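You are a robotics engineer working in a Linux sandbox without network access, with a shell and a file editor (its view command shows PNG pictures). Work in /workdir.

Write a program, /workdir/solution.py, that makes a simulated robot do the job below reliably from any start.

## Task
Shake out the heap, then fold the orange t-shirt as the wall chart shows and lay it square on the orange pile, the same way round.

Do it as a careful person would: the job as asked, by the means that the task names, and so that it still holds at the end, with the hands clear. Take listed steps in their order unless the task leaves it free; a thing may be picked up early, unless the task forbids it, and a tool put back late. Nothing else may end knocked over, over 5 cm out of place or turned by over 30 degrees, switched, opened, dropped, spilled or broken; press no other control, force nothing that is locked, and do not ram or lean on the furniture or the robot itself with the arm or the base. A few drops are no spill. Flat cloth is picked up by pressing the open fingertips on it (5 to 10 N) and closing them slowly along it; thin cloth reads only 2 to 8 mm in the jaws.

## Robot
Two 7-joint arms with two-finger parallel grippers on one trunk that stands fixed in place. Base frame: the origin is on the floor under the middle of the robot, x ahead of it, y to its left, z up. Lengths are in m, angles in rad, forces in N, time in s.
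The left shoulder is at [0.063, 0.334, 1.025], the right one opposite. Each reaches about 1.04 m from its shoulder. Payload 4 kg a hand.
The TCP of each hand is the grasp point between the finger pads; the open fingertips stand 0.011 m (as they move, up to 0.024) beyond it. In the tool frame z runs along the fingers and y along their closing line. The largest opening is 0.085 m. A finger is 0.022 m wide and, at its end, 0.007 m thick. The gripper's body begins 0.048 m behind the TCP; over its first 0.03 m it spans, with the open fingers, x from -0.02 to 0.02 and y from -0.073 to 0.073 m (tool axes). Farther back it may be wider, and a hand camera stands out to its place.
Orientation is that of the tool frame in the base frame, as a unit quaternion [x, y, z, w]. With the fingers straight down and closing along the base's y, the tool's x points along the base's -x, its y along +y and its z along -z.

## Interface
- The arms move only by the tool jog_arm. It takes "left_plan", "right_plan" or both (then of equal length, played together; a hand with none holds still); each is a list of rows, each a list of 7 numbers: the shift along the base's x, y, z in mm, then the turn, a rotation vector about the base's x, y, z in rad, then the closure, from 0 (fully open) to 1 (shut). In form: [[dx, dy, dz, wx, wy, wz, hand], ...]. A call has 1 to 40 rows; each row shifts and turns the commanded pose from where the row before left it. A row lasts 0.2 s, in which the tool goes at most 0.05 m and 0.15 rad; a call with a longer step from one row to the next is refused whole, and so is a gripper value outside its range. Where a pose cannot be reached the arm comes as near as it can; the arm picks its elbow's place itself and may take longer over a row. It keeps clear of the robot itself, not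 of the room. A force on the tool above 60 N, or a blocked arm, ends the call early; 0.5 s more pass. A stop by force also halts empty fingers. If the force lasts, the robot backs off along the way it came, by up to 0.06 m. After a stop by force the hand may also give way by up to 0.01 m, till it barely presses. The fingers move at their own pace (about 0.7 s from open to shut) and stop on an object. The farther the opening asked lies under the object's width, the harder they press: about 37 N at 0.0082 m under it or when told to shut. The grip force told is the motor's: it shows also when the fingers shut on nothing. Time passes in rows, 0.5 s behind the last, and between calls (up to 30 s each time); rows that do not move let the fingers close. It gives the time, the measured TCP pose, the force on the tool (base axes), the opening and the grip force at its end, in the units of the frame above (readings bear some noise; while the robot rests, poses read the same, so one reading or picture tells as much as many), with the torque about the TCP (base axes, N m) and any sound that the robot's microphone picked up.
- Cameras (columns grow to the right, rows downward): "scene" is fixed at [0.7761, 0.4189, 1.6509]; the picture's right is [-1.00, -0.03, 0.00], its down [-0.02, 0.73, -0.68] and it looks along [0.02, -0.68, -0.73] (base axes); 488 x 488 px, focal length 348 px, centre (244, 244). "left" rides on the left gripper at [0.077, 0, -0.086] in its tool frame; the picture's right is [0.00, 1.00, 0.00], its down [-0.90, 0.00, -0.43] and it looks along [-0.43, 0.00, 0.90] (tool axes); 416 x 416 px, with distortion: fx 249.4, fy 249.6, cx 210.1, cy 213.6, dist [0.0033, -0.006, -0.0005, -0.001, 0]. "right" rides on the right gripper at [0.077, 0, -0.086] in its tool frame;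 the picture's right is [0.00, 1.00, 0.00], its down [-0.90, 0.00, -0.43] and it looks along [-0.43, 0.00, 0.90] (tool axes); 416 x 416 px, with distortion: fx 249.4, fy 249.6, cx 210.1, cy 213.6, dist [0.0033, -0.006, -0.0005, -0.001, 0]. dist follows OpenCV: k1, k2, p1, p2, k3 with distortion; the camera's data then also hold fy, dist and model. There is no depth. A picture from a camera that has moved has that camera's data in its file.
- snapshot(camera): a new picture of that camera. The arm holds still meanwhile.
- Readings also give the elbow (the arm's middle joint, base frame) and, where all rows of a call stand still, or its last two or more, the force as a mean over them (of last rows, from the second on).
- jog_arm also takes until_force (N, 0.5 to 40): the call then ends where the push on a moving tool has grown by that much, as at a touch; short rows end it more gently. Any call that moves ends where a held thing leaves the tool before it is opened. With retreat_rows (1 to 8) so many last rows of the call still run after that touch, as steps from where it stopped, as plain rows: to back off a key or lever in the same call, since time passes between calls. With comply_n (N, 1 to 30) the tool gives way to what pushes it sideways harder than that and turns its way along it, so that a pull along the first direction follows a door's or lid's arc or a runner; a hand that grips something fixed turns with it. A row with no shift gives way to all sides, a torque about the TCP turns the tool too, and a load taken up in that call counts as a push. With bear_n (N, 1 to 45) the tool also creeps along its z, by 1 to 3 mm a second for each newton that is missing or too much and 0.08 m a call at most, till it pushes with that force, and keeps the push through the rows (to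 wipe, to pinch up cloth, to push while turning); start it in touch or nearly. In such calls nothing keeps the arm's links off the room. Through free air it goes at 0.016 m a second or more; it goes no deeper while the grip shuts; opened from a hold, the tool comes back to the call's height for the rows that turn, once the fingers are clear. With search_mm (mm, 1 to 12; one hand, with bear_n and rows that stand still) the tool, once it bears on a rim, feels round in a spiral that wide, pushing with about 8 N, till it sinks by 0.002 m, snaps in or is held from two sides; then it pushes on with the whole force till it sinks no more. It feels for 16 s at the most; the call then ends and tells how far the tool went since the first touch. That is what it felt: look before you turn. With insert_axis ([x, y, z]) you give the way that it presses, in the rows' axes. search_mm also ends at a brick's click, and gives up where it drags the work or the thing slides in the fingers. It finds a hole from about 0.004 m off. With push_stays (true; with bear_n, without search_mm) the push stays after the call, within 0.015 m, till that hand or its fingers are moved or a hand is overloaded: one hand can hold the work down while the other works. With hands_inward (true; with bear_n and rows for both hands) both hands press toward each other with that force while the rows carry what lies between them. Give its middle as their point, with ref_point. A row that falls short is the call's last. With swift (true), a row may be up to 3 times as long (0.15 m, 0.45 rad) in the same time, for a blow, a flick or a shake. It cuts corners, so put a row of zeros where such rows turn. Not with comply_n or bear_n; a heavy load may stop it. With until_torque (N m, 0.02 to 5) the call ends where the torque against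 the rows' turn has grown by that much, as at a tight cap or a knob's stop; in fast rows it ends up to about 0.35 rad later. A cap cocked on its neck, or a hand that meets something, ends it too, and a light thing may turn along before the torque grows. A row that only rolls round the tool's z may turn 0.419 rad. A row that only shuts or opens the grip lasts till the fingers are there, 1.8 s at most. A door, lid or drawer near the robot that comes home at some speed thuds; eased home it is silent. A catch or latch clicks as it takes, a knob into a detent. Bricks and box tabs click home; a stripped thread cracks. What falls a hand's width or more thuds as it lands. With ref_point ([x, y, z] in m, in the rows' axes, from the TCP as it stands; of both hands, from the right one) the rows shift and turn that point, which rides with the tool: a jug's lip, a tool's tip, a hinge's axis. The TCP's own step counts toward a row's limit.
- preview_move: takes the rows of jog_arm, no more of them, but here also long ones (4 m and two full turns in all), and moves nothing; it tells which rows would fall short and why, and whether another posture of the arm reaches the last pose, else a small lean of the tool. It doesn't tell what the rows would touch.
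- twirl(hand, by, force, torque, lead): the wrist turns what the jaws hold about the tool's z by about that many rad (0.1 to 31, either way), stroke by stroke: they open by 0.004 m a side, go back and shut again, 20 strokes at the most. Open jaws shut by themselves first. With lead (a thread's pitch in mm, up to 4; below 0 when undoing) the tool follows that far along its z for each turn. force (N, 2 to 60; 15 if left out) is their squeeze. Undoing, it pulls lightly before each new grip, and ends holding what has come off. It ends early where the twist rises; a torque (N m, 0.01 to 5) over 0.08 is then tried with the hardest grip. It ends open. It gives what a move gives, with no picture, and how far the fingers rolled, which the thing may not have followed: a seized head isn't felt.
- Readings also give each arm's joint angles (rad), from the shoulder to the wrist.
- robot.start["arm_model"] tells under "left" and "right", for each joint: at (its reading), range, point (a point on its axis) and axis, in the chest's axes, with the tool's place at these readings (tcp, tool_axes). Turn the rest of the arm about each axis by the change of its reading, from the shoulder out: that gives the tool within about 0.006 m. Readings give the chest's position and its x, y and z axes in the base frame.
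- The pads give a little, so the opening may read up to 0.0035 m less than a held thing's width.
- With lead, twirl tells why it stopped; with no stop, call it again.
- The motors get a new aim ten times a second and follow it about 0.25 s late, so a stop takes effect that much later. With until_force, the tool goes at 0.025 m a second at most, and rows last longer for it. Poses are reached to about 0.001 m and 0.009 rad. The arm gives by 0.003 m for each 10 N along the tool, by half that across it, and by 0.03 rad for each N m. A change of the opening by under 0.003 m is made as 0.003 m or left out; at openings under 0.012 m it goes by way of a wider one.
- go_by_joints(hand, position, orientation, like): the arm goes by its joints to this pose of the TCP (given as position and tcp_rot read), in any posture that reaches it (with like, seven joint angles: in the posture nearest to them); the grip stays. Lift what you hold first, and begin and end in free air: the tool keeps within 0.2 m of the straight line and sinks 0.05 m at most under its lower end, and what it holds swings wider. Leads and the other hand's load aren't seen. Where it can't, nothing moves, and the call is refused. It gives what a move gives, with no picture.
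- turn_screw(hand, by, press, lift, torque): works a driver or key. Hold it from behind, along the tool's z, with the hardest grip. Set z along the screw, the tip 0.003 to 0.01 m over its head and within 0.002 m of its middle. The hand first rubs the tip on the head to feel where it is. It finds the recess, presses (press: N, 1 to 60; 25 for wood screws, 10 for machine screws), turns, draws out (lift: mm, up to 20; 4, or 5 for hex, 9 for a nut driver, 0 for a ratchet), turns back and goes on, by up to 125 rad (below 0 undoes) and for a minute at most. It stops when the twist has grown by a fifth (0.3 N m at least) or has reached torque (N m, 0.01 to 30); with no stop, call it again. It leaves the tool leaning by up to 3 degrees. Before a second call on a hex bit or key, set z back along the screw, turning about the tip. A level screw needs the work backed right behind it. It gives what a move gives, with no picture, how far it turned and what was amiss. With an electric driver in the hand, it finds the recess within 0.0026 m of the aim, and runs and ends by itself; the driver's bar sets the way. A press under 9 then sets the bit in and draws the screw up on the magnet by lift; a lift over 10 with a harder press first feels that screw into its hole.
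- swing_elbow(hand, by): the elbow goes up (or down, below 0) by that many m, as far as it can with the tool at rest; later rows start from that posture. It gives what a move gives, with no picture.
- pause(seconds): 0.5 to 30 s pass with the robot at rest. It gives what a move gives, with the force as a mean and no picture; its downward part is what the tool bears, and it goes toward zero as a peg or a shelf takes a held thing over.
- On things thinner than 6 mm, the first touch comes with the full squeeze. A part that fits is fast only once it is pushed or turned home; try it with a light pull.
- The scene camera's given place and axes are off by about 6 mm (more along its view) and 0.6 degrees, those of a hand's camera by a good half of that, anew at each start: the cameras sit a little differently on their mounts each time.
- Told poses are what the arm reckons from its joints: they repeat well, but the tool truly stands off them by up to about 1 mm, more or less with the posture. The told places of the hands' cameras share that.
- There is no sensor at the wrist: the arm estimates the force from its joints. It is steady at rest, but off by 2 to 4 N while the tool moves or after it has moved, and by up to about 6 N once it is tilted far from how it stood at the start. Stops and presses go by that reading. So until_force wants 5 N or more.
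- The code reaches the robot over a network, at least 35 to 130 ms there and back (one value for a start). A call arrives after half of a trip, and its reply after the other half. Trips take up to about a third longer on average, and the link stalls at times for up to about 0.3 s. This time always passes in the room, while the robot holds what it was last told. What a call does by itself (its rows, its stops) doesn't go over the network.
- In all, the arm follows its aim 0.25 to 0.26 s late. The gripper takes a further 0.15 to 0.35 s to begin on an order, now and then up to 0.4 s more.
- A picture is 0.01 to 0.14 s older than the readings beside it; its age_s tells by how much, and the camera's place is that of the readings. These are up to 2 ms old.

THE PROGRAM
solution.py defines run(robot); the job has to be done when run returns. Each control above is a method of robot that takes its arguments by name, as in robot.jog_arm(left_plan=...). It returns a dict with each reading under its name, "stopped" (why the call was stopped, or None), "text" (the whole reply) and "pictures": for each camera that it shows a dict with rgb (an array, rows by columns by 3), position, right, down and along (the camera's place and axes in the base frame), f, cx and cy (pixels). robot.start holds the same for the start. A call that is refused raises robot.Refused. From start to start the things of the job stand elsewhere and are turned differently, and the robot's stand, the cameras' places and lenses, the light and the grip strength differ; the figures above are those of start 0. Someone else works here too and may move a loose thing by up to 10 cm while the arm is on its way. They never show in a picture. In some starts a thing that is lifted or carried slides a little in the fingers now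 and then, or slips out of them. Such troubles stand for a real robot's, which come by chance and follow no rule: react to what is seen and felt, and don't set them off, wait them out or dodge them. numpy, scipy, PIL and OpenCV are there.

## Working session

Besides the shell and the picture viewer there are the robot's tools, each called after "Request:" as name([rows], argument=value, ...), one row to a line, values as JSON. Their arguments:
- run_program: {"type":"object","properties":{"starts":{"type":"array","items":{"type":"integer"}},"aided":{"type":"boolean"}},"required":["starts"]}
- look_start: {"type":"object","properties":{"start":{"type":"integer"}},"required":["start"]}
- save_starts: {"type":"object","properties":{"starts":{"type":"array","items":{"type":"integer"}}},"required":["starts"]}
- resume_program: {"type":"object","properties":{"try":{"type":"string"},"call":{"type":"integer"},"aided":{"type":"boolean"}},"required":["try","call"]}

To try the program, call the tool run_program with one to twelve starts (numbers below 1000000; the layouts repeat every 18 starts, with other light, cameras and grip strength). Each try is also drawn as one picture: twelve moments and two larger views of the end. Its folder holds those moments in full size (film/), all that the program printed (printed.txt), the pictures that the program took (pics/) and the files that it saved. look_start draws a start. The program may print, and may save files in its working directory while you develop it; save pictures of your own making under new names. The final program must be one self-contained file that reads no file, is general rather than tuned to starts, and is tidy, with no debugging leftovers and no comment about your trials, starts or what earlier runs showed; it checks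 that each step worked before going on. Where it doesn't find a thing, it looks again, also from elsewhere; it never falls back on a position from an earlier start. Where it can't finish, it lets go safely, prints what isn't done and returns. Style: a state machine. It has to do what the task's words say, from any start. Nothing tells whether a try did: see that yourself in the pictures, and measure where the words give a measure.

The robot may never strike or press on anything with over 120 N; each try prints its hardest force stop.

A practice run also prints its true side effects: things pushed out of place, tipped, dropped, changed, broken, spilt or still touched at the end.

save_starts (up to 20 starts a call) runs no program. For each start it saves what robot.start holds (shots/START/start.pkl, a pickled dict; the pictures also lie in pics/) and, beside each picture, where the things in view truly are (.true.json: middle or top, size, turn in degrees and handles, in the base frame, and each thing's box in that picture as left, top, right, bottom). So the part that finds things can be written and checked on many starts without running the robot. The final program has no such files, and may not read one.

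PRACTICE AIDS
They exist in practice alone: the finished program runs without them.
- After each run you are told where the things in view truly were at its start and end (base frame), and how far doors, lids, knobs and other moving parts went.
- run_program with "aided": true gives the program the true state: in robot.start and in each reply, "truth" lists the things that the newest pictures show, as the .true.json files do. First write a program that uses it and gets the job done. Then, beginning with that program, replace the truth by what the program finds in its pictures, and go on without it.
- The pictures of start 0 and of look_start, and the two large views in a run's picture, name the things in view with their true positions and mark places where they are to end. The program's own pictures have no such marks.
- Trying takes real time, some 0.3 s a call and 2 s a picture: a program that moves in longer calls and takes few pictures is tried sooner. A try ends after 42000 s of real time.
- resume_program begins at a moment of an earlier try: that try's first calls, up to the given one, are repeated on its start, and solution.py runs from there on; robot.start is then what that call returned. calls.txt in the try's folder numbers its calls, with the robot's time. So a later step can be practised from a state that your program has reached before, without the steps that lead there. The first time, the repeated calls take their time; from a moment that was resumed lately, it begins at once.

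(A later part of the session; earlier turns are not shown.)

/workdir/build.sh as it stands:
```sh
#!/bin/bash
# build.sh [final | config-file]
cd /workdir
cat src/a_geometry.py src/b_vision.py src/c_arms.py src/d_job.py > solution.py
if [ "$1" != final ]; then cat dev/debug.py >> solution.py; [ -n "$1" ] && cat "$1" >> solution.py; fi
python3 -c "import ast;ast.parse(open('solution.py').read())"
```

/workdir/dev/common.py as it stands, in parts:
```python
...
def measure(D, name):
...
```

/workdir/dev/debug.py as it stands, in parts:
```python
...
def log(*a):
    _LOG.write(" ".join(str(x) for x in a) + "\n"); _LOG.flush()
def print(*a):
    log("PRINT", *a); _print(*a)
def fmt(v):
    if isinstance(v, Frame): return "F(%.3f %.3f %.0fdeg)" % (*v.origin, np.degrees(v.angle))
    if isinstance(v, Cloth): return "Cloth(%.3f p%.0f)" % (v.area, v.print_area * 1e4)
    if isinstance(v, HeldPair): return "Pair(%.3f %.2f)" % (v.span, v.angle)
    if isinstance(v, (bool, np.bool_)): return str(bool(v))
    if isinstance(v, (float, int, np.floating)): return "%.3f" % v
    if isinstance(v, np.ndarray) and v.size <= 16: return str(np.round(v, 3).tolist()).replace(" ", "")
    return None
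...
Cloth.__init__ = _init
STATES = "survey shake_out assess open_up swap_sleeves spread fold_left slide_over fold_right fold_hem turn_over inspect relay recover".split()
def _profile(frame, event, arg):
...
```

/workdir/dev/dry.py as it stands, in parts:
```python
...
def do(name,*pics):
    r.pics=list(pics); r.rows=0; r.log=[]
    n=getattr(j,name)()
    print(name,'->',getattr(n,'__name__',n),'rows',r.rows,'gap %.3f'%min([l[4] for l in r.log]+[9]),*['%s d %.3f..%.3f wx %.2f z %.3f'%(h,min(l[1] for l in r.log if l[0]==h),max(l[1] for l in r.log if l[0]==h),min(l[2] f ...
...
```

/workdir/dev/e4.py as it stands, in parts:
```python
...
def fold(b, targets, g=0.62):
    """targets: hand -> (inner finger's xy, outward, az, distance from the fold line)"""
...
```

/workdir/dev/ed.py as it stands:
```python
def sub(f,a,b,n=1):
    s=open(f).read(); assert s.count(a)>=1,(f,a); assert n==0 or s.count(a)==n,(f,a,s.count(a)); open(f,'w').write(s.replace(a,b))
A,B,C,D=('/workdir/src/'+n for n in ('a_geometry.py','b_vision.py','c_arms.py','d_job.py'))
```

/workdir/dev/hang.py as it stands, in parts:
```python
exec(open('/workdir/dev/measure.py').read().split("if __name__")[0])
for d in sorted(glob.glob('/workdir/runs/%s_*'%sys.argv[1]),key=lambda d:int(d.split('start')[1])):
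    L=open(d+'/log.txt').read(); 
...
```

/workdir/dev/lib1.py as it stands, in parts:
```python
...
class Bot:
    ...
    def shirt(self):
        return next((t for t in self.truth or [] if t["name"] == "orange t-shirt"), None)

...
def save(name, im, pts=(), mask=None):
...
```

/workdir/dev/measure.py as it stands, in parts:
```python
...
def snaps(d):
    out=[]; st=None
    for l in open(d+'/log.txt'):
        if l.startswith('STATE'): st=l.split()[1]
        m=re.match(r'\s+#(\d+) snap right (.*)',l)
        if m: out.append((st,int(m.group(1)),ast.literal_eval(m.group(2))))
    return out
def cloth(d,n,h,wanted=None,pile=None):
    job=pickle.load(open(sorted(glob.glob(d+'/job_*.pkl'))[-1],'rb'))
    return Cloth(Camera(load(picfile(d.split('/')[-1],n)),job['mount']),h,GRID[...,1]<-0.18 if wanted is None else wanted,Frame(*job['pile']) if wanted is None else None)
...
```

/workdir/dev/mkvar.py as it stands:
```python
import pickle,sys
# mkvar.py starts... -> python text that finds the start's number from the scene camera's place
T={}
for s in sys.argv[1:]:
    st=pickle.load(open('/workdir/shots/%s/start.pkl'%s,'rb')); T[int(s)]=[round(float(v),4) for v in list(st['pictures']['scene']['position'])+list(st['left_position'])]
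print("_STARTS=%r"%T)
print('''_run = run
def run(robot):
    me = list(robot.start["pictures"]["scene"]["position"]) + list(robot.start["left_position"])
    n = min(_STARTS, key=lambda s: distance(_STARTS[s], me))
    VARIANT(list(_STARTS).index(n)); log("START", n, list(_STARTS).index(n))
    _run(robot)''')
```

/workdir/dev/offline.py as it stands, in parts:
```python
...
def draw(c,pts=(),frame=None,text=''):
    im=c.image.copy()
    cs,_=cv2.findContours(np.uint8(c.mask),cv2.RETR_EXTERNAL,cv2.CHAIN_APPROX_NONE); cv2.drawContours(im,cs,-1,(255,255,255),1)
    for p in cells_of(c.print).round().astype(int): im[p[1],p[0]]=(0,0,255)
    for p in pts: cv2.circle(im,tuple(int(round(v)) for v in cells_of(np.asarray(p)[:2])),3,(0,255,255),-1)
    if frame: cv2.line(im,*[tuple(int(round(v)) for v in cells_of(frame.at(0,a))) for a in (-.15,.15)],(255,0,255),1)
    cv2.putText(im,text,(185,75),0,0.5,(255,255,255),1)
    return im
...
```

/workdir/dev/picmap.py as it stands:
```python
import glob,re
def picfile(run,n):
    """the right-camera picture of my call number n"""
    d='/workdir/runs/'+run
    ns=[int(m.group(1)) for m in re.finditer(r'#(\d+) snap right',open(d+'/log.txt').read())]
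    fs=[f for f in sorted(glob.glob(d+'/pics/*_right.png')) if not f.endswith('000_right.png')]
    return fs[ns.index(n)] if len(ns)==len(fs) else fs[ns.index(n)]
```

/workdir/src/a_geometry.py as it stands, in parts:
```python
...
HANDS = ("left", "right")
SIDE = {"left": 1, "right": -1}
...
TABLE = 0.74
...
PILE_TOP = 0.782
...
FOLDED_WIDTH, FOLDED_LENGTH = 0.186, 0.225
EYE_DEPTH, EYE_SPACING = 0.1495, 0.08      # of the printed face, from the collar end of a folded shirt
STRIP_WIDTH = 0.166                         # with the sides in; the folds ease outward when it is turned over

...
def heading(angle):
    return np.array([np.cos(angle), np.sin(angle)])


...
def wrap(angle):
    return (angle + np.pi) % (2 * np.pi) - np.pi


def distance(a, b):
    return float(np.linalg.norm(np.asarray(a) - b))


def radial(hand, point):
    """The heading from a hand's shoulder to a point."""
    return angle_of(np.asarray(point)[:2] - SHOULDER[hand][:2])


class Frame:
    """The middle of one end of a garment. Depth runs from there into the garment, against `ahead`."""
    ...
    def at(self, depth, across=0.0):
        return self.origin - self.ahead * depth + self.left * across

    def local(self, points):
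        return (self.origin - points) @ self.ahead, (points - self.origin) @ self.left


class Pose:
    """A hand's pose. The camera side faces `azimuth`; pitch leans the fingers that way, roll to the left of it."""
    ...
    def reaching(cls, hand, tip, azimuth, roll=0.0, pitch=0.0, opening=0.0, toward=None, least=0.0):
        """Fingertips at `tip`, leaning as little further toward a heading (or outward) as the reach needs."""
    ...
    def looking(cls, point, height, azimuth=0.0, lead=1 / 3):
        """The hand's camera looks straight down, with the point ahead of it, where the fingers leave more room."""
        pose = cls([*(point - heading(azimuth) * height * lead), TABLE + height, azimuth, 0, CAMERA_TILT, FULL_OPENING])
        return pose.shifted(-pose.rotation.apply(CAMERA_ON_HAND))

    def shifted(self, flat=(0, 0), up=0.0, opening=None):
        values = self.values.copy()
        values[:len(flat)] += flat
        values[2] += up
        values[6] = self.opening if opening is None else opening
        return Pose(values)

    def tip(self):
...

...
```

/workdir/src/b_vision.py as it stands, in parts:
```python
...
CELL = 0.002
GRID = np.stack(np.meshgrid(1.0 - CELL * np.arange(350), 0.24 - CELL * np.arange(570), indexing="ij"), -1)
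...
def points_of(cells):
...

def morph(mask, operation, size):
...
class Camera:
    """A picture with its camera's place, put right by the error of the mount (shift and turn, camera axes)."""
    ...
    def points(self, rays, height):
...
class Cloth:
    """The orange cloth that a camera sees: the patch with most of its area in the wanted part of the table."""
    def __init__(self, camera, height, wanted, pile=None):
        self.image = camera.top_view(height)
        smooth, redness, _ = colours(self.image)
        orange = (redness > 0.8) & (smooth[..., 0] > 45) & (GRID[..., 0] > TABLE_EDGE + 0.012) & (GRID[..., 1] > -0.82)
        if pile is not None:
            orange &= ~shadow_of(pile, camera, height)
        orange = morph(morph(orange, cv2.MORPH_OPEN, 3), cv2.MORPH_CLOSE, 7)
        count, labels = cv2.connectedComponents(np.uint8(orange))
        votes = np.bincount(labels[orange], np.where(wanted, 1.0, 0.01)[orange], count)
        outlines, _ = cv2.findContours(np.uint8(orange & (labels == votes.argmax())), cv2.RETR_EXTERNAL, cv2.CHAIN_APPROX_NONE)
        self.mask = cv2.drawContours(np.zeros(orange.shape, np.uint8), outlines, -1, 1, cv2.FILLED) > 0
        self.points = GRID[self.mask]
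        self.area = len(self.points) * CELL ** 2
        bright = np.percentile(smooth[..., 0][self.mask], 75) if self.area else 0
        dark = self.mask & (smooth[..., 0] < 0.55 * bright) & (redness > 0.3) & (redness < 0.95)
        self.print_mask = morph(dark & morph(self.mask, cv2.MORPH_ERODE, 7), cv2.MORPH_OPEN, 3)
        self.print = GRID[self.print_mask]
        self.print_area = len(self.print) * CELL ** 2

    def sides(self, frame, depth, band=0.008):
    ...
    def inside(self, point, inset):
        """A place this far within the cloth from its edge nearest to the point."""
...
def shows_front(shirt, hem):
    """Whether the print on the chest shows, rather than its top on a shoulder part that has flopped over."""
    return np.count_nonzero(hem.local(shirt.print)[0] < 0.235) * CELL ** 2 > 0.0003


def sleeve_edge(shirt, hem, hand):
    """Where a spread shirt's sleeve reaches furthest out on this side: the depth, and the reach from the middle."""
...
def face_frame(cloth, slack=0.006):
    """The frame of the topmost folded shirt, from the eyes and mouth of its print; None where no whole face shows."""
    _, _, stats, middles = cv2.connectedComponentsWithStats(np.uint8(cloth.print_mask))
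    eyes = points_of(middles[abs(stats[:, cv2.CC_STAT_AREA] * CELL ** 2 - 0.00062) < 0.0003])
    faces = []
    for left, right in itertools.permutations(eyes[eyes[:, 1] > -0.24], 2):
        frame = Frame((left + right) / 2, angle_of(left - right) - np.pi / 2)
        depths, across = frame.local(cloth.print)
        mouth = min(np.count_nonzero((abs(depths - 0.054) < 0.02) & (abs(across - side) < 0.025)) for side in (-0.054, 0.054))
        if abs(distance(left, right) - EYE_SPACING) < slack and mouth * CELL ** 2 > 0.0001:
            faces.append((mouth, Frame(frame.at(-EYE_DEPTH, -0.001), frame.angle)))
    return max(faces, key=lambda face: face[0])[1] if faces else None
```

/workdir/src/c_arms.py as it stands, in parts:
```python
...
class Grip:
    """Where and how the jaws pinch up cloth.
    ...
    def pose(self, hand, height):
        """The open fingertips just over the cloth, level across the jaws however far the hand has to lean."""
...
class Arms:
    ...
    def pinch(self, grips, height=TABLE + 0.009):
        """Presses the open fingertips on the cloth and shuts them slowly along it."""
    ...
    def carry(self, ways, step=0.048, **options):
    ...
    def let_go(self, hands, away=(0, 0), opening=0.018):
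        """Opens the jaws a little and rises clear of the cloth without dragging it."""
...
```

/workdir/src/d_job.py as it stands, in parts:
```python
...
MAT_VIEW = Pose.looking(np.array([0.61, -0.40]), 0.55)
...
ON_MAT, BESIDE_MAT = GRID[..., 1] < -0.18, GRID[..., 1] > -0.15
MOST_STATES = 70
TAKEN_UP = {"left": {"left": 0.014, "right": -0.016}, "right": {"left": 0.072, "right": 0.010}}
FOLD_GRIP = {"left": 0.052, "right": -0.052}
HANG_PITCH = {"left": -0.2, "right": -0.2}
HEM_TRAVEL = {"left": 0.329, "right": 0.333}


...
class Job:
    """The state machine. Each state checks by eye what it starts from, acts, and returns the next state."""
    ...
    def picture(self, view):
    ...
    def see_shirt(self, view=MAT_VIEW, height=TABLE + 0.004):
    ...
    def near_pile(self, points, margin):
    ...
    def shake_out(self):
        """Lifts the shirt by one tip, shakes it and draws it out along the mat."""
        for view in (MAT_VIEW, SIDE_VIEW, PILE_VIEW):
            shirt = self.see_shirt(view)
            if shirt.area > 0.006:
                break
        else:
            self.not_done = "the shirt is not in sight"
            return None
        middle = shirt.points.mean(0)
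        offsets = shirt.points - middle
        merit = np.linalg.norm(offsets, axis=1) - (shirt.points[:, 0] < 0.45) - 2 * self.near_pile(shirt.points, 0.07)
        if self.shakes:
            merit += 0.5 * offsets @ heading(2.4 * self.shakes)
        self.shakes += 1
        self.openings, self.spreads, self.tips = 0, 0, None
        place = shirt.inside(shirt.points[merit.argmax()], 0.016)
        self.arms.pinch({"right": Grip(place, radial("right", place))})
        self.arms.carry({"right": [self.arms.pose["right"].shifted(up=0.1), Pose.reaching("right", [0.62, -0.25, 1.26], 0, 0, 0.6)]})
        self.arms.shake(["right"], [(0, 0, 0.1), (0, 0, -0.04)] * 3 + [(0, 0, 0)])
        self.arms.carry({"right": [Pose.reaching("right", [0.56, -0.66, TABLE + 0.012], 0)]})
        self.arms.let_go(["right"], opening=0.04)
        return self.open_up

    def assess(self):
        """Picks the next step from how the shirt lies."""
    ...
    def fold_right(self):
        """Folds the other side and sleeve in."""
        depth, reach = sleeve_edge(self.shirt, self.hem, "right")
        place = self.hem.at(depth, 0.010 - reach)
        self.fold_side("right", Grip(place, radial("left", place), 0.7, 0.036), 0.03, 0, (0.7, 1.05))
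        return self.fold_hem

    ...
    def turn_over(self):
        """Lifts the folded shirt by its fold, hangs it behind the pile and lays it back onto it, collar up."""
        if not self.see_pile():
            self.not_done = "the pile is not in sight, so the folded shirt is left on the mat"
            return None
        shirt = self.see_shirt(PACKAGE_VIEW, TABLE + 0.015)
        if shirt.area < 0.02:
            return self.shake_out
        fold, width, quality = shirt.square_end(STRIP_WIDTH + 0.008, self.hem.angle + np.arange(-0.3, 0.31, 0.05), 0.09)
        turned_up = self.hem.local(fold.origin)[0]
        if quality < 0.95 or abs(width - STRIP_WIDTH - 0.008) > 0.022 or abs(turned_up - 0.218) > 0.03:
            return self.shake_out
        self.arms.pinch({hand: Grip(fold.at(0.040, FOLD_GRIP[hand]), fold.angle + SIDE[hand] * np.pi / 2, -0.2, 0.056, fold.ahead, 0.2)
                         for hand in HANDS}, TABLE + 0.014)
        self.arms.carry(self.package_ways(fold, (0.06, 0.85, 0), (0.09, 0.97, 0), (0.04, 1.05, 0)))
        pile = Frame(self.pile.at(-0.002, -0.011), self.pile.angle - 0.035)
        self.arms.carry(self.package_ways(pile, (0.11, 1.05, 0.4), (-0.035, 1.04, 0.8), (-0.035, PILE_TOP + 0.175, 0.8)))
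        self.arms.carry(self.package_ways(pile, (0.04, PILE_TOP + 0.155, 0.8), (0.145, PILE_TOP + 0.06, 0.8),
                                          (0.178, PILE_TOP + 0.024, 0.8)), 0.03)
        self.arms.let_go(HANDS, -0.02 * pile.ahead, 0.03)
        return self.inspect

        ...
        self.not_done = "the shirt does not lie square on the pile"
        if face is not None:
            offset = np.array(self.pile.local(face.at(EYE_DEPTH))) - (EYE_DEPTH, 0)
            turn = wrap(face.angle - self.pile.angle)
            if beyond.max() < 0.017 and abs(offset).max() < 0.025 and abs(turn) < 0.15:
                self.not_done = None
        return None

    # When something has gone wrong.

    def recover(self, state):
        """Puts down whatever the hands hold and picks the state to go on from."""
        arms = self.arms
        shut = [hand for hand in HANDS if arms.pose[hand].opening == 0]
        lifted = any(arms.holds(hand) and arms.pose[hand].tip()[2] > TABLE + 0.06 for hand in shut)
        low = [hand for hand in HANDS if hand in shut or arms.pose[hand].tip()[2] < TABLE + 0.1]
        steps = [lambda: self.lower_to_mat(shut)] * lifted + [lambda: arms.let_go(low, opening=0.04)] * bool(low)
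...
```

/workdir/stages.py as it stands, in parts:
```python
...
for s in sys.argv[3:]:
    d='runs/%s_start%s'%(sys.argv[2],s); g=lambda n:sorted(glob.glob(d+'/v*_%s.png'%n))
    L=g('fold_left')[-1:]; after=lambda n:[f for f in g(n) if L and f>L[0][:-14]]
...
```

```bash
cd /workdir; for d in $(ls -d runs/026_* | sort -t t -k3 -n); do echo -n "${d##*start}: "; grep -E '^STATE' $d/log.txt | awk '{printf "%s ", $2}'; echo; grep "= inspect" $d/log.txt | grep -oE "(beyond|offset|turn)=[^ ]*" | tr '\n' ' '; grep -E "^PRINT [a-z_]+:" $d/log.txt; grep "      !" $d/log.txt | grep -v "force on the tool changed" | cut -c1-200;  echo; done; python3 ends.py m.png 026; python3 dev/measure.py 026
```

```text
55: survey shake_out open_up assess spread assess fold_left slide_over slide_over fold_right fold_hem turn_over inspect 
beyond=[0.004,-0.011,0.004,0.005] offset=[-0.029,-0.011] turn=-0.070 
57: survey shake_out open_up assess spread assess fold_left slide_over slide_over fold_right fold_hem turn_over inspect 
beyond=[0.001,-0.009,-0.003,0.007] offset=[-0.022,-0.005] turn=-0.111 
67: survey shake_out open_up assess open_up assess 

71: survey shake_out open_up assess spread assess fold_left slide_over slide_over fold_right fold_hem turn_over inspect 
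beyond=[0.003,-0.01,-0.006,0.005] offset=[-0.018,-0.013] turn=-0.088 
73: survey shake_out open_up assess spread assess spread assess fold_left slide_over slide_over fold_right fold_hem turn_over inspect 
beyond=[0.003,-0.012,-0.007,0.01] offset=[-0.014,-0.001] turn=-0.086 
75: survey shake_out open_up assess open_up assess spread assess fold_left slide_over slide_over fold_right fold_hem turn_over inspect 
beyond=[0.008,-0.011,-0.007,0.009] offset=[-0.021,-0.009] turn=-0.111 
85: survey shake_out open_up assess spread assess fold_left slide_over slide_over fold_right fold_hem turn_over inspect 
beyond=[0.001,-0.01,-0.005,0.004] offset=[-0.019,-0.012] turn=-0.076 
89: survey shake_out open_up assess spread assess fold_left slide_over slide_over fold_right fold_hem turn_over inspect 
beyond=[0.0,-0.011,-0.006,0.001] 
91: survey shake_out open_up assess open_up assess 

93: survey shake_out open_up assess open_up assess spread assess fold_left slide_over slide_over fold_right fold_hem turn_over inspect 
beyond=[0.005,-0.009,-0.007,0.007] offset=[-0.025,-0.005] turn=-0.051 
103: survey shake_out open_up assess spread assess fold_left slide_over slide_over fold_right fold_hem turn_over inspect 
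beyond=[0.01,-0.01,-0.005,0.007] offset=[-0.018,-0.004] turn=-0.140       ! right hand out of reach, approached as far as the arm can: row 7 (row 7: the arm would meet the robot's body; short by 0.022 m and 0.0 rad)

107: survey shake_out open_up assess open_up assess 

  55 w303 a-3 mid   3   -3   -4 | L  72   79   83   80   81 | W 166  172  176  170  170 | c0,c1,neck  24  -49   -5
  57 w312 a-2 mid  -2   -1   -4 | L  66   71   74   74   76 | W 162  168  170  168  170 | c0,c1,neck  22  -41   -1
  71 w313 a-2 mid   2   -1   -3 | L  73   79   78   78   78 | W 159  167  166  163  165 | c0,c1,neck  16  -34    0
  73 w310 a-3 mid   2    0    6 | L  71   79   83   80   77 | W 160  166  170  168  170 | c0,c1,neck  16  -35   11
  75 w314 a-1 mid  -2    1    2 | L  73   78   79   77   78 | W 154  166  170  164  168 | c0,c1,neck  20  -23    4
  85 w311 a-3 mid  -1   -2   -4 | L  72   79   81   80   80 | W 159  170  172  168  169 | c0,c1,neck  18  -23   -6
  89 w308 a-1 mid  -0   -1   -2 | L  65   71   76   79   80 | W 163  169  175  173  175 | c0,c1,neck  16  -35    1
  93 w310 a+0 mid  -3   -0    1 | L  71   77   77   75   73 | W 160  170  172  172  172 | c0,c1,neck  18  -31    9
 103 w309 a-4 mid  -1    0   -0 | L  66   73   75   75   75 | W 164  171  169  166  164 | c0,c1,neck  35  -54    9
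```

View /workdir/m.png

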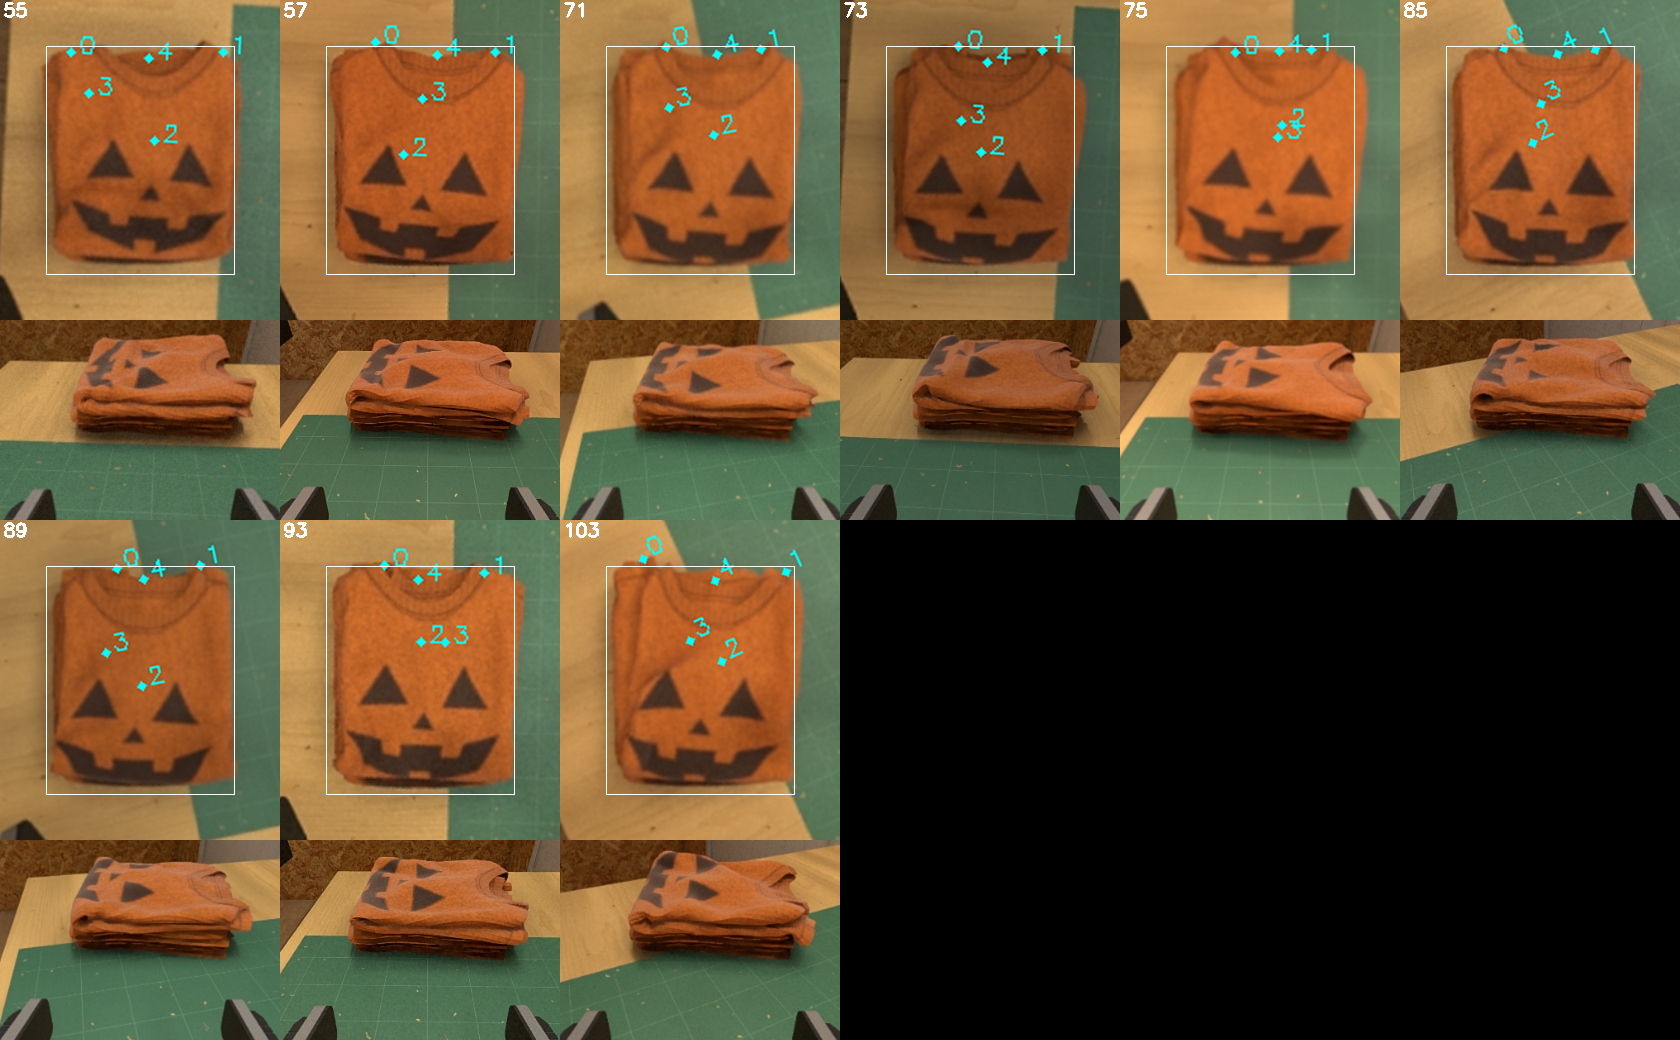

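```bash
cd /workdir
cat > sleeves.py <<'E'
import sys,glob,re,numpy as np,cv2
from PIL import Image
# sleeves.py out runs... : the spread shirt's near half and the strip's near half, last attempt of each try
ims=[]
for run in sys.argv[2:]:
  for d in sorted(glob.glob('runs/%s_*'%run),key=lambda d:int(d.split('start')[1])):
    g=lambda n:sorted(glob.glob(d+'/v*_%s.png'%n))
    if not g('fold_hem'): continue
    a=np.array(Image.open(g('fold_left')[-1]).convert('RGB'))[215:325,180:450]; b=np.array(Image.open(g('fold_hem')[-1]).convert('RGB'))[215:325,205:325]
    im=np.hstack([a,b]); im=cv2.resize(im,None,fx=1.15,fy=1.15,interpolation=cv2.INTER_CUBIC); im=np.clip(im*(190/np.percentile(im[...,0],85)),0,255).astype(np.uint8)
    L=open(d+'/log.txt').read(); r=[re.findall(r'= %s.* reach=(\S+)'%n,L)[-1][2:] for n in ('fold_left','fold_right')]; z=re.findall(r"'top_z':([0-9.]+)",L)
    cv2.putText(im,'%s %s %s t%s'%(d.split('start')[1],*r,round(1000*float(z[-1])-782) if z else ''),(3,14),0,.5,(255,255,255),2); ims.append(im)
while len(ims)%4: ims.append(ims[0]*0)
Image.fromarray(np.vstack([np.hstack(ims[i:i+4]) for i in range(0,len(ims),4)])).save(sys.argv[1])
E
python3 sleeves.py m.png 022 025 026
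```

```text
(no output)
```

View /workdir/m.png

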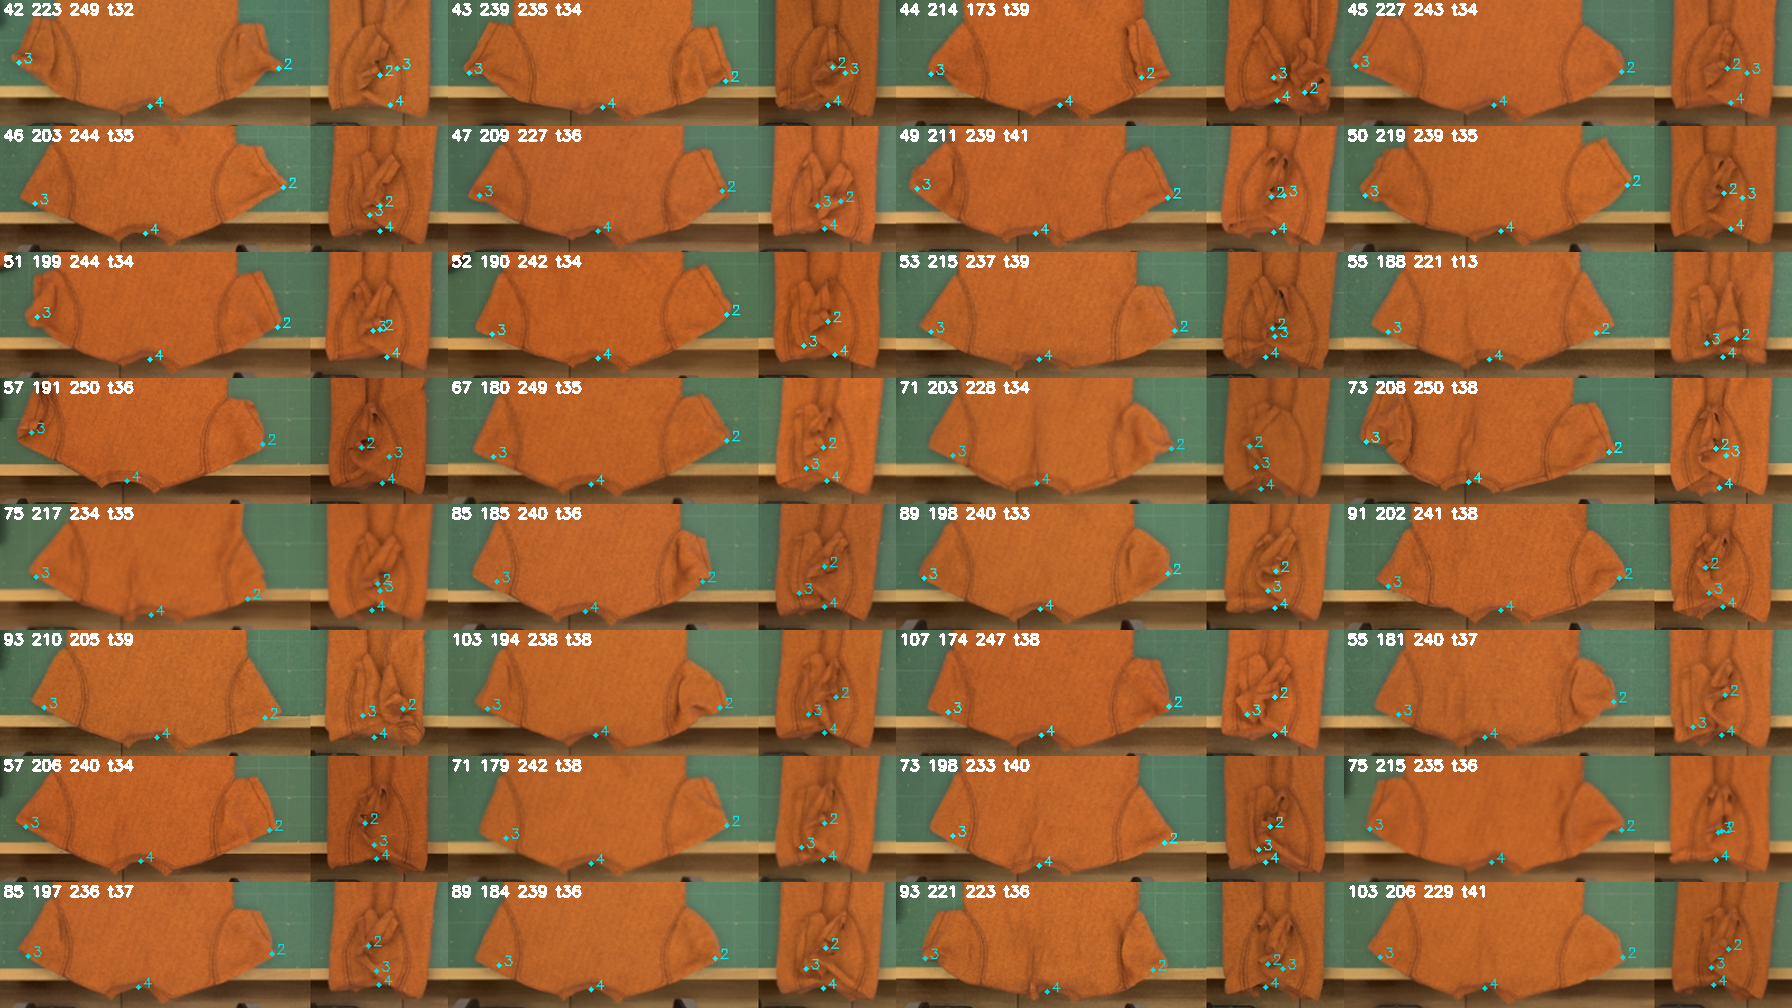

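```bash
cd /workdir && cat > dev/t4.py <<'E'
exec(open('/workdir/dev/measure.py').read().split("if __name__")[0])
ims=[]
for d in sorted(glob.glob('/workdir/runs/026_*')):
    S=[s for s in snaps(d) if s[0]=='inspect']
    if not S: continue
    c=cloth(d,S[0][1],PILE_TOP+.028,GRID[...,1]>-.15)
    n,lab,st,cen=cv2.connectedComponentsWithStats(np.uint8(c.print_mask)); E=points_of(cen[1:])[np.argsort(-points_of(cen[1:])[:,0])]
    print(d[-3:],st[1:,4],round(distance(E[0],E[1]),4),face_frame(c,.012) is not None)
E
python3 dev/t4.py; grep -h "= fold_right\|= turn_over" runs/026_start57/log.txt
```

```text
103 [162 156 108  18  27] 0.0781 True
t55 [162 147  20 700] 0.0775 True
t57 [171 165  16 758] 0.0771 True
t71 [152 156 137   9  96] 0.0747 True
t73 [174 158 123  64] 0.0771 True
t75 [154 156   9 138 154] 0.0775 True
t85 [161 189 145  22 168] 0.0733 True
t89 [168 156  18  16  39] 0.0757 False
t93 [183 159  19 152 196] 0.0771 True
   = fold_right -> fold_hem depth=0.315 reach=0.240 place=[0.462,-0.512] pile=F(0.720 -0.035 1deg)
   = turn_over -> inspect shirt=Cloth(0.028 p0) fold=F(0.559 -0.283 -0deg) width=0.178 quality=1.000 turned_up=0.217 pile=F(0.722 -0.046 -1deg) pile=F(0.719 -0.035 1deg)
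```

```bash
cd /workdir && python3 - <<'E'
exec(open('/workdir/dev/ed.py').read())
sub(B,'''        dark = self.mask & (smooth[..., 0] < 0.55 * bright) & (redness > 0.3) & (redness < 0.95)
        self.print_mask = morph(dark & morph(self.mask, cv2.MORPH_ERODE, 7), cv2.MORPH_OPEN, 3)
        self.print = GRID[self.print_mask]
        self.print_area = len(self.print) * CELL ** 2
''','''        self.dark = morph((smooth[..., 0] < 0.55 * bright) & (redness > 0.3) & (redness < 0.95), cv2.MORPH_OPEN, 3)
        self.print = morph(self.dark & morph(self.mask, cv2.MORPH_ERODE, 7), cv2.MORPH_OPEN, 3)
''')
sub(B,"hem.local(shirt.print)[0]","hem.local(GRID[shirt.print])[0]")
sub(B,"np.uint8(cloth.print_mask)","np.uint8(cloth.print)")
sub(B,"frame.local(cloth.print)","frame.local(GRID[cloth.dark])")
sub(B,"mouth * CELL ** 2 > 0.0001","mouth * CELL ** 2 > 0.00015")
sub('/workdir/dev/debug.py',"v.print_area * 1e4","v.print.sum() * 0.04")
sub(A,"STRIP_WIDTH = 0.166                         # with the sides in; the folds ease outward when it is turned over","STRIP_WIDTH = 0.174                         # with the sides in; the folds ease outward when it is turned over")
sub(D,'''TAKEN_UP = {"left": {"left": 0.014, "right": -0.016}, "right": {"left": 0.072, "right": 0.010}}
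FOLD_GRIP = {"left": 0.052, "right": -0.052}
HANG_PITCH = {"left": -0.2, "right": -0.2}
HEM_TRAVEL = {"left": 0.329, "right": 0.333}
''','''TAKEN_UP = {"left": {"left": 0.020, "right": 0.0}, "right": {"left": 0.069, "right": 0.016}}
HEM_TRAVEL = {"left": 0.315, "right": 0.319}
STEER = [0.14]
''')
s=open(D).read()
a=s.index('        self.arms.pinch({hand: Grip(fold.at(0.040'); b=s.index('    # When something has gone wrong.')
s=s[:a]+'''        self.arms.pinch({hand: Grip(fold.at(0.040, 0.052 * side), fold.angle + side * np.pi / 2, -0.2, 0.056, fold.ahead, 0.2)
                         for hand, side in SIDE.items()}, TABLE + 0.014)
        pitches = {hand: self.arms.pose[hand].pitch for hand in HANDS}

        def ways(frame, *stops):
            """Stops give the depth, the height, the forward lean, and how far the hands turn the side folds inward."""
            return {hand: [Pose.reaching(hand, [*frame.at(depth, 0.052 * side), height], frame.angle + side * np.pi / 2,
                                         -side * lean, pitches[hand] - inward * STEER[0], toward=frame.angle - side * np.pi / 2)
                           for depth, height, lean, inward in stops] for hand, side in SIDE.items()}

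        self.arms.carry(ways(fold, (0.06, 0.85, 0, 1), (0.09, 0.97, 0, 1), (0.04, 1.05, 0, 1)))
        self.arms.carry(ways(self.pile, (0.11, 1.05, 0.4, 1), (-0.028, 1.045, 0.8, 1), (-0.028, PILE_TOP + 0.18, 0.8, 1)))
        self.arms.carry(ways(self.pile, (0.047, PILE_TOP + 0.16, 0.8, 1), (0.152, PILE_TOP + 0.06, 0.8, 0.5),
                             (0.184, PILE_TOP + 0.024, 0.8, 0)), 0.03)
        self.arms.let_go(HANDS, -0.02 * self.pile.ahead, 0.03)
        return self.inspect

    def inspect(self):
        """Checks that the shirt lies square on the pile, the same way round, with nothing sticking out."""
        camera = Camera(self.picture(Pose.looking(self.pile.at(FOLDED_LENGTH / 2), 0.5, 0.3, lead=0)), self.mount)
        face = face_frame(Cloth(camera, PILE_TOP + 0.028, BESIDE_MAT), 0.012)
        depths, across = self.pile.local(Cloth(camera, PILE_TOP + 0.015, BESIDE_MAT).points)
        if face is not None:
            beyond = max(abs(depths - FOLDED_LENGTH / 2).max() - FOLDED_LENGTH / 2, abs(across).max() - FOLDED_WIDTH / 2)
            offset = np.array(self.pile.local(face.at(EYE_DEPTH))) - (LAID_EYE_DEPTH, 0)
            turn = wrap(face.angle - self.pile.angle)
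            if beyond < 0.014 and abs(offset).max() < 0.017 and abs(turn) < 0.12:
                self.not_done = None
                return None
        self.not_done = "the shirt does not lie square on the pile"
        return self.take_off

    def take_off(self):
        """Lifts a shirt that lies badly off the pile, to begin again."""
        if self.see_shirt().area > 0.01:
            return self.shake_out
        place = self.pile.at(0.16, -0.03)
        self.arms.pinch({"right": Grip(place, radial("right", place))}, PILE_TOP + 0.02)
        self.not_done = "the shirt is not folded and on the pile"
        return self.shake_and_lay()

'''+s[b:]
open(D,'w').write(s)
sub(D,'''        self.openings, self.spreads, self.tips = 0, 0, None
        place = shirt.inside(shirt.points[merit.argmax()], 0.016)
        self.arms.pinch({"right": Grip(place, radial("right", place))})
        self.arms.carry({"right": [self.arms.pose["right"].shifted(up=0.1), Pose''','''        place = shirt.inside(shirt.points[merit.argmax()], 0.016)
        self.arms.pinch({"right": Grip(place, radial("right", place))})
        return self.shake_and_lay()

    def shake_and_lay(self):
        self.openings, self.spreads, self.tips = 0, 0, None
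        held = self.arms.pose["right"]
        rise = 0.3 if self.near_pile(held.position[:2], 0) else 0.1
        self.arms.carry({"right": [held.shifted(up=rise), Pose''')
sub(D,'''        depth, reach = sleeve_edge(self.shirt, self.hem, "right")
''','''        depth, reach = sleeve_edge(self.shirt, self.hem, "right")
        if reach < 0.212:
            return self.shake_out
''')
sub(D,"abs(turned_up - 0.218) > 0.03","abs(turned_up - 0.212) > 0.025")
sub(D,"MOST_STATES = 70","MOST_STATES = 120")
sub(A,"EYE_DEPTH, EYE_SPACING = 0.1495, 0.08      # of the printed face, from the collar end of a folded shirt\n","EYE_SPACING = 0.08                          # of the printed face\nEYE_DEPTH, LAID_EYE_DEPTH = 0.1495, 0.132   # from the collar end: on the pile's shirts, and on the one folded here\n")
sub('/workdir/dev/debug.py','inspect relay recover','inspect take_off recover')
E
sed -i 's/c.print_mask/c.print/' dev/t4.py; sed -i 's/cells_of(c.print)/cells_of(GRID[c.print])/' dev/offline.py; python3 dev/t4.py | awk '{print $NF}' | tr '\n' ' '; sed -i 's/02\[125\]/02[1256]/' dev/t3.py; python3 dev/t3.py | head -5
cat > dev/dry2.py <<'E'
exec(open('/workdir/dev/dry.py').read().split("if __name__")[0]); exec(open('dev/picmap.py').read())
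import glob
def pic(run,n): return picfile(run,n).split('runs/')[1][:-10]
j.see_pile=lambda:True; j.hem=Frame((.78,-.28),0)
for P in ((.701,.025,3),(.66,-.031,-25),(.581,0,4),(.61,-.014,16),(.623,-.04,24),(.617,.025,6),(.688,.003,-18),(.615,-.007,-11)):
    a=np.radians(P[2]); j.pile=Frame(np.array(P[:2])+heading(a)*.1125,a)
    do('turn_over',pic('025_start57',101))
    class C: area=0
    old=j.see_shirt; j.see_shirt=lambda *a:(j.picture(MAT_VIEW),C())[1]; do('take_off'); j.see_shirt=old
E
python3 dev/dry2.py
```

```text
True True True True True True True True True 214 [-0.11  0.4   0.08] [0.94 0.91 0.3 ]
054 None
057 None
083 (array([0.74 , 0.003]), np.float64(15.5))
086 (array([0.741, 0.002]), np.float64(16.0))
turn_over -> inspect rows 54 gap 0.152 left d 0.342..0.727 wx 0.35 z 0.776 right d 0.371..0.642 wx 0.27 z 0.776Traceback (most recent call last):
  File "/workdir/dev/dry2.py", line 9, in <module>
    old=j.see_shirt; j.see_shirt=lambda *a:(j.picture(MAT_VIEW),C())[1]; do('take_off'); j.see_shirt=old
                                                                         ~~^^^^^^^^^^^^
  File "<string>", line 38, in do
  File "solution", line 875, in take_off
  File "/workdir/dev/dry2.py", line 9, in <lambda>
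    old=j.see_shirt; j.see_shirt=lambda *a:(j.picture(MAT_VIEW),C())[1]; do('take_off'); j.see_shirt=old
                                            ~~~~~~~~~^^^^^^^^^^
  File "solution", line 604, in picture
  File "<string>", line 33, in snapshot
IndexError: list index out of range
```

```bash
cd /workdir && sed -i "s/do('take_off')/do('take_off',pic('025_start57',101))/" dev/dry2.py && python3 dev/dry2.py
```

```text
turn_over -> inspect rows 54 gap 0.152 left d 0.342..0.727 wx 0.35 z 0.776 right d 0.371..0.642 wx 0.27 z 0.776
take_off -> open_up rows 60 gap 0.385 left d 0.402..0.402 wx 0.36 z 1.000 right d 0.481..0.790 wx 0.26 z 0.777
turn_over -> inspect rows 53 gap 0.152 left d 0.377..0.727 wx 0.42 z 0.776 right d 0.371..0.581 wx 0.27 z 0.776
take_off -> open_up rows 60 gap 0.315 left d 0.402..0.402 wx 0.36 z 1.000 right d 0.481..0.740 wx 0.26 z 0.777
turn_over -> inspect rows 53 gap 0.152 left d 0.270..0.727 wx 0.22 z 0.776 right d 0.276..0.581 wx 0.24 z 0.776
take_off -> open_up rows 61 gap 0.352 left d 0.402..0.402 wx 0.36 z 1.000 right d 0.481..0.718 wx 0.26 z 0.777
turn_over -> inspect rows 53 gap 0.152 left d 0.343..0.727 wx 0.23 z 0.776 right d 0.286..0.586 wx 0.27 z 0.776
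take_off -> open_up rows 60 gap 0.386 left d 0.402..0.402 wx 0.36 z 1.000 right d 0.481..0.718 wx 0.26 z 0.777
turn_over -> inspect rows 52 gap 0.152 left d 0.404..0.727 wx 0.24 z 0.776 right d 0.311..0.613 wx 0.27 z 0.776
take_off -> open_up rows 60 gap 0.422 left d 0.402..0.402 wx 0.36 z 1.000 right d 0.481..0.718 wx 0.26 z 0.777
turn_over -> inspect rows 53 gap 0.152 left d 0.282..0.727 wx 0.25 z 0.776 right d 0.313..0.581 wx 0.27 z 0.776
take_off -> open_up rows 61 gap 0.344 left d 0.402..0.402 wx 0.36 z 1.000 right d 0.481..0.729 wx 0.26 z 0.777
turn_over -> inspect rows 54 gap 0.152 left d 0.370..0.727 wx 0.41 z 0.776 right d 0.371..0.599 wx 0.27 z 0.776
take_off -> open_up rows 60 gap 0.313 left d 0.402..0.402 wx 0.36 z 1.000 right d 0.481..0.773 wx 0.26 z 0.777
turn_over -> inspect rows 53 gap 0.152 left d 0.288..0.727 wx 0.31 z 0.776 right d 0.343..0.581 wx 0.24 z 0.776
take_off -> open_up rows 60 gap 0.356 left d 0.402..0.402 wx 0.36 z 1.000 right d 0.481..0.718 wx 0.26 z 0.777
```

```bash
cd /workdir && python3 - <<'E'
exec(open('/workdir/dev/ed.py').read())
sub(D,'''        held = self.arms.pose["right"]
        rise = 0.3 if self.near_pile(held.position[:2], 0) else 0.1
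        self.arms.carry({"right": [held.shifted(up=rise), Pose.reaching("right", [0.62, -0.25, 1.26], 0, 0, 0.6)]})
''','''        held = self.arms.pose["right"]
        lifted = held.tip() + (0, 0, 0.3 if self.near_pile(held.tip()[:2], 0) else 0.1)
        self.arms.carry({"right": [Pose.reaching("right", lifted, held.azimuth, 0, held.pitch),
                                   Pose.reaching("right", [0.62, -0.25, 1.26], 0, 0, 0.6)]})
''')
E
python3 dev/dry2.py | grep take_off | cut -c1-130
cat > dev/cfg.py <<'E'
FORCE = [False]
_seen = []
def STOP(name, job, spy, real):
    _seen.append(name)
    return real > 4200 and name in ("shake_out", "open_up", "swap_sleeves", "take_off")
_inspect = Job.inspect
def inspect(self):
    r = _inspect(self)
    c = self.pile.at(0.1125)
    for off in ((0.05, 0.0), (-0.06, 0.0), (0, -0.07), (-0.01, 0.06)):
        self.picture(Pose.looking(c + off, 0.34, 0.3, lead=0.2))
    if FORCE[0]:
        FORCE[0] = False
        return self.take_off
    return r
Job.inspect = inspect
def VARIANT(i):
    FORCE[0] = i in (0, 1, 2)
E
python3 -c "print([s%18 for s in (109,111,121,108,110,112,113,114,115,116,117,118)])"
```

```text
take_off -> open_up rows 59 gap 0.383 left d 0.402..0.402 wx 0.36 z 1.000 right d 0.481..0.718 wx 0.26 z 0.777
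take_off -> open_up rows 59 gap 0.315 left d 0.402..0.402 wx 0.36 z 1.000 right d 0.481..0.718 wx 0.26 z 0.777
take_off -> open_up rows 61 gap 0.352 left d 0.402..0.402 wx 0.36 z 1.000 right d 0.481..0.718 wx 0.26 z 0.777
take_off -> open_up rows 60 gap 0.386 left d 0.402..0.402 wx 0.36 z 1.000 right d 0.481..0.718 wx 0.26 z 0.777
take_off -> open_up rows 60 gap 0.422 left d 0.402..0.402 wx 0.36 z 1.000 right d 0.481..0.718 wx 0.26 z 0.777
take_off -> open_up rows 60 gap 0.344 left d 0.402..0.402 wx 0.36 z 1.000 right d 0.481..0.718 wx 0.26 z 0.777
take_off -> open_up rows 59 gap 0.313 left d 0.402..0.402 wx 0.36 z 1.000 right d 0.481..0.718 wx 0.26 z 0.777
take_off -> open_up rows 60 gap 0.356 left d 0.402..0.402 wx 0.36 z 1.000 right d 0.481..0.718 wx 0.26 z 0.777
[1, 3, 13, 0, 2, 4, 5, 6, 7, 8, 9, 10]
```

Request:
save_starts(starts=[109,111,121,108,110,112,113,114,115,116,117,118])

```text
shots/109: start.pkl, pics/000_scene.true.json, pics/000_right.true.json, pics/000_left.true.json
shots/111: start.pkl, pics/000_scene.true.json, pics/000_right.true.json, pics/000_left.true.json
shots/121: start.pkl, pics/000_scene.true.json, pics/000_right.true.json, pics/000_left.true.json
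shots/108: start.pkl, pics/000_scene.true.json, pics/000_right.true.json, pics/000_left.true.json
shots/110: start.pkl, pics/000_scene.true.json, pics/000_right.true.json, pics/000_left.true.json
shots/112: start.pkl, pics/000_scene.true.json, pics/000_right.true.json, pics/000_left.true.json
shots/113: start.pkl, pics/000_scene.true.json, pics/000_right.true.json, pics/000_left.true.json
shots/114: start.pkl, pics/000_scene.true.json, pics/000_right.true.json, pics/000_left.true.json
shots/115: start.pkl, pics/000_scene.true.json, pics/000_right.true.json, pics/000_left.true.json
shots/116: start.pkl, pics/000_scene.true.json, pics/000_right.true.json, pics/000_left.true.json
shots/117: start.pkl, pics/000_scene.true.json, pics/000_right.true.json, pics/000_left.true.json
shots/118: start.pkl, pics/000_scene.true.json, pics/000_right.true.json, pics/000_left.true.json
```

```bash
cd /workdir && python3 dev/mkvar.py 109 111 121 108 110 112 113 114 115 116 117 118 >> dev/cfg.py; ./build.sh dev/cfg.py; python3 -m pyflakes solution.py 2>/dev/null | head; cp -r src dev/src_027
```

```text
(no output)
```

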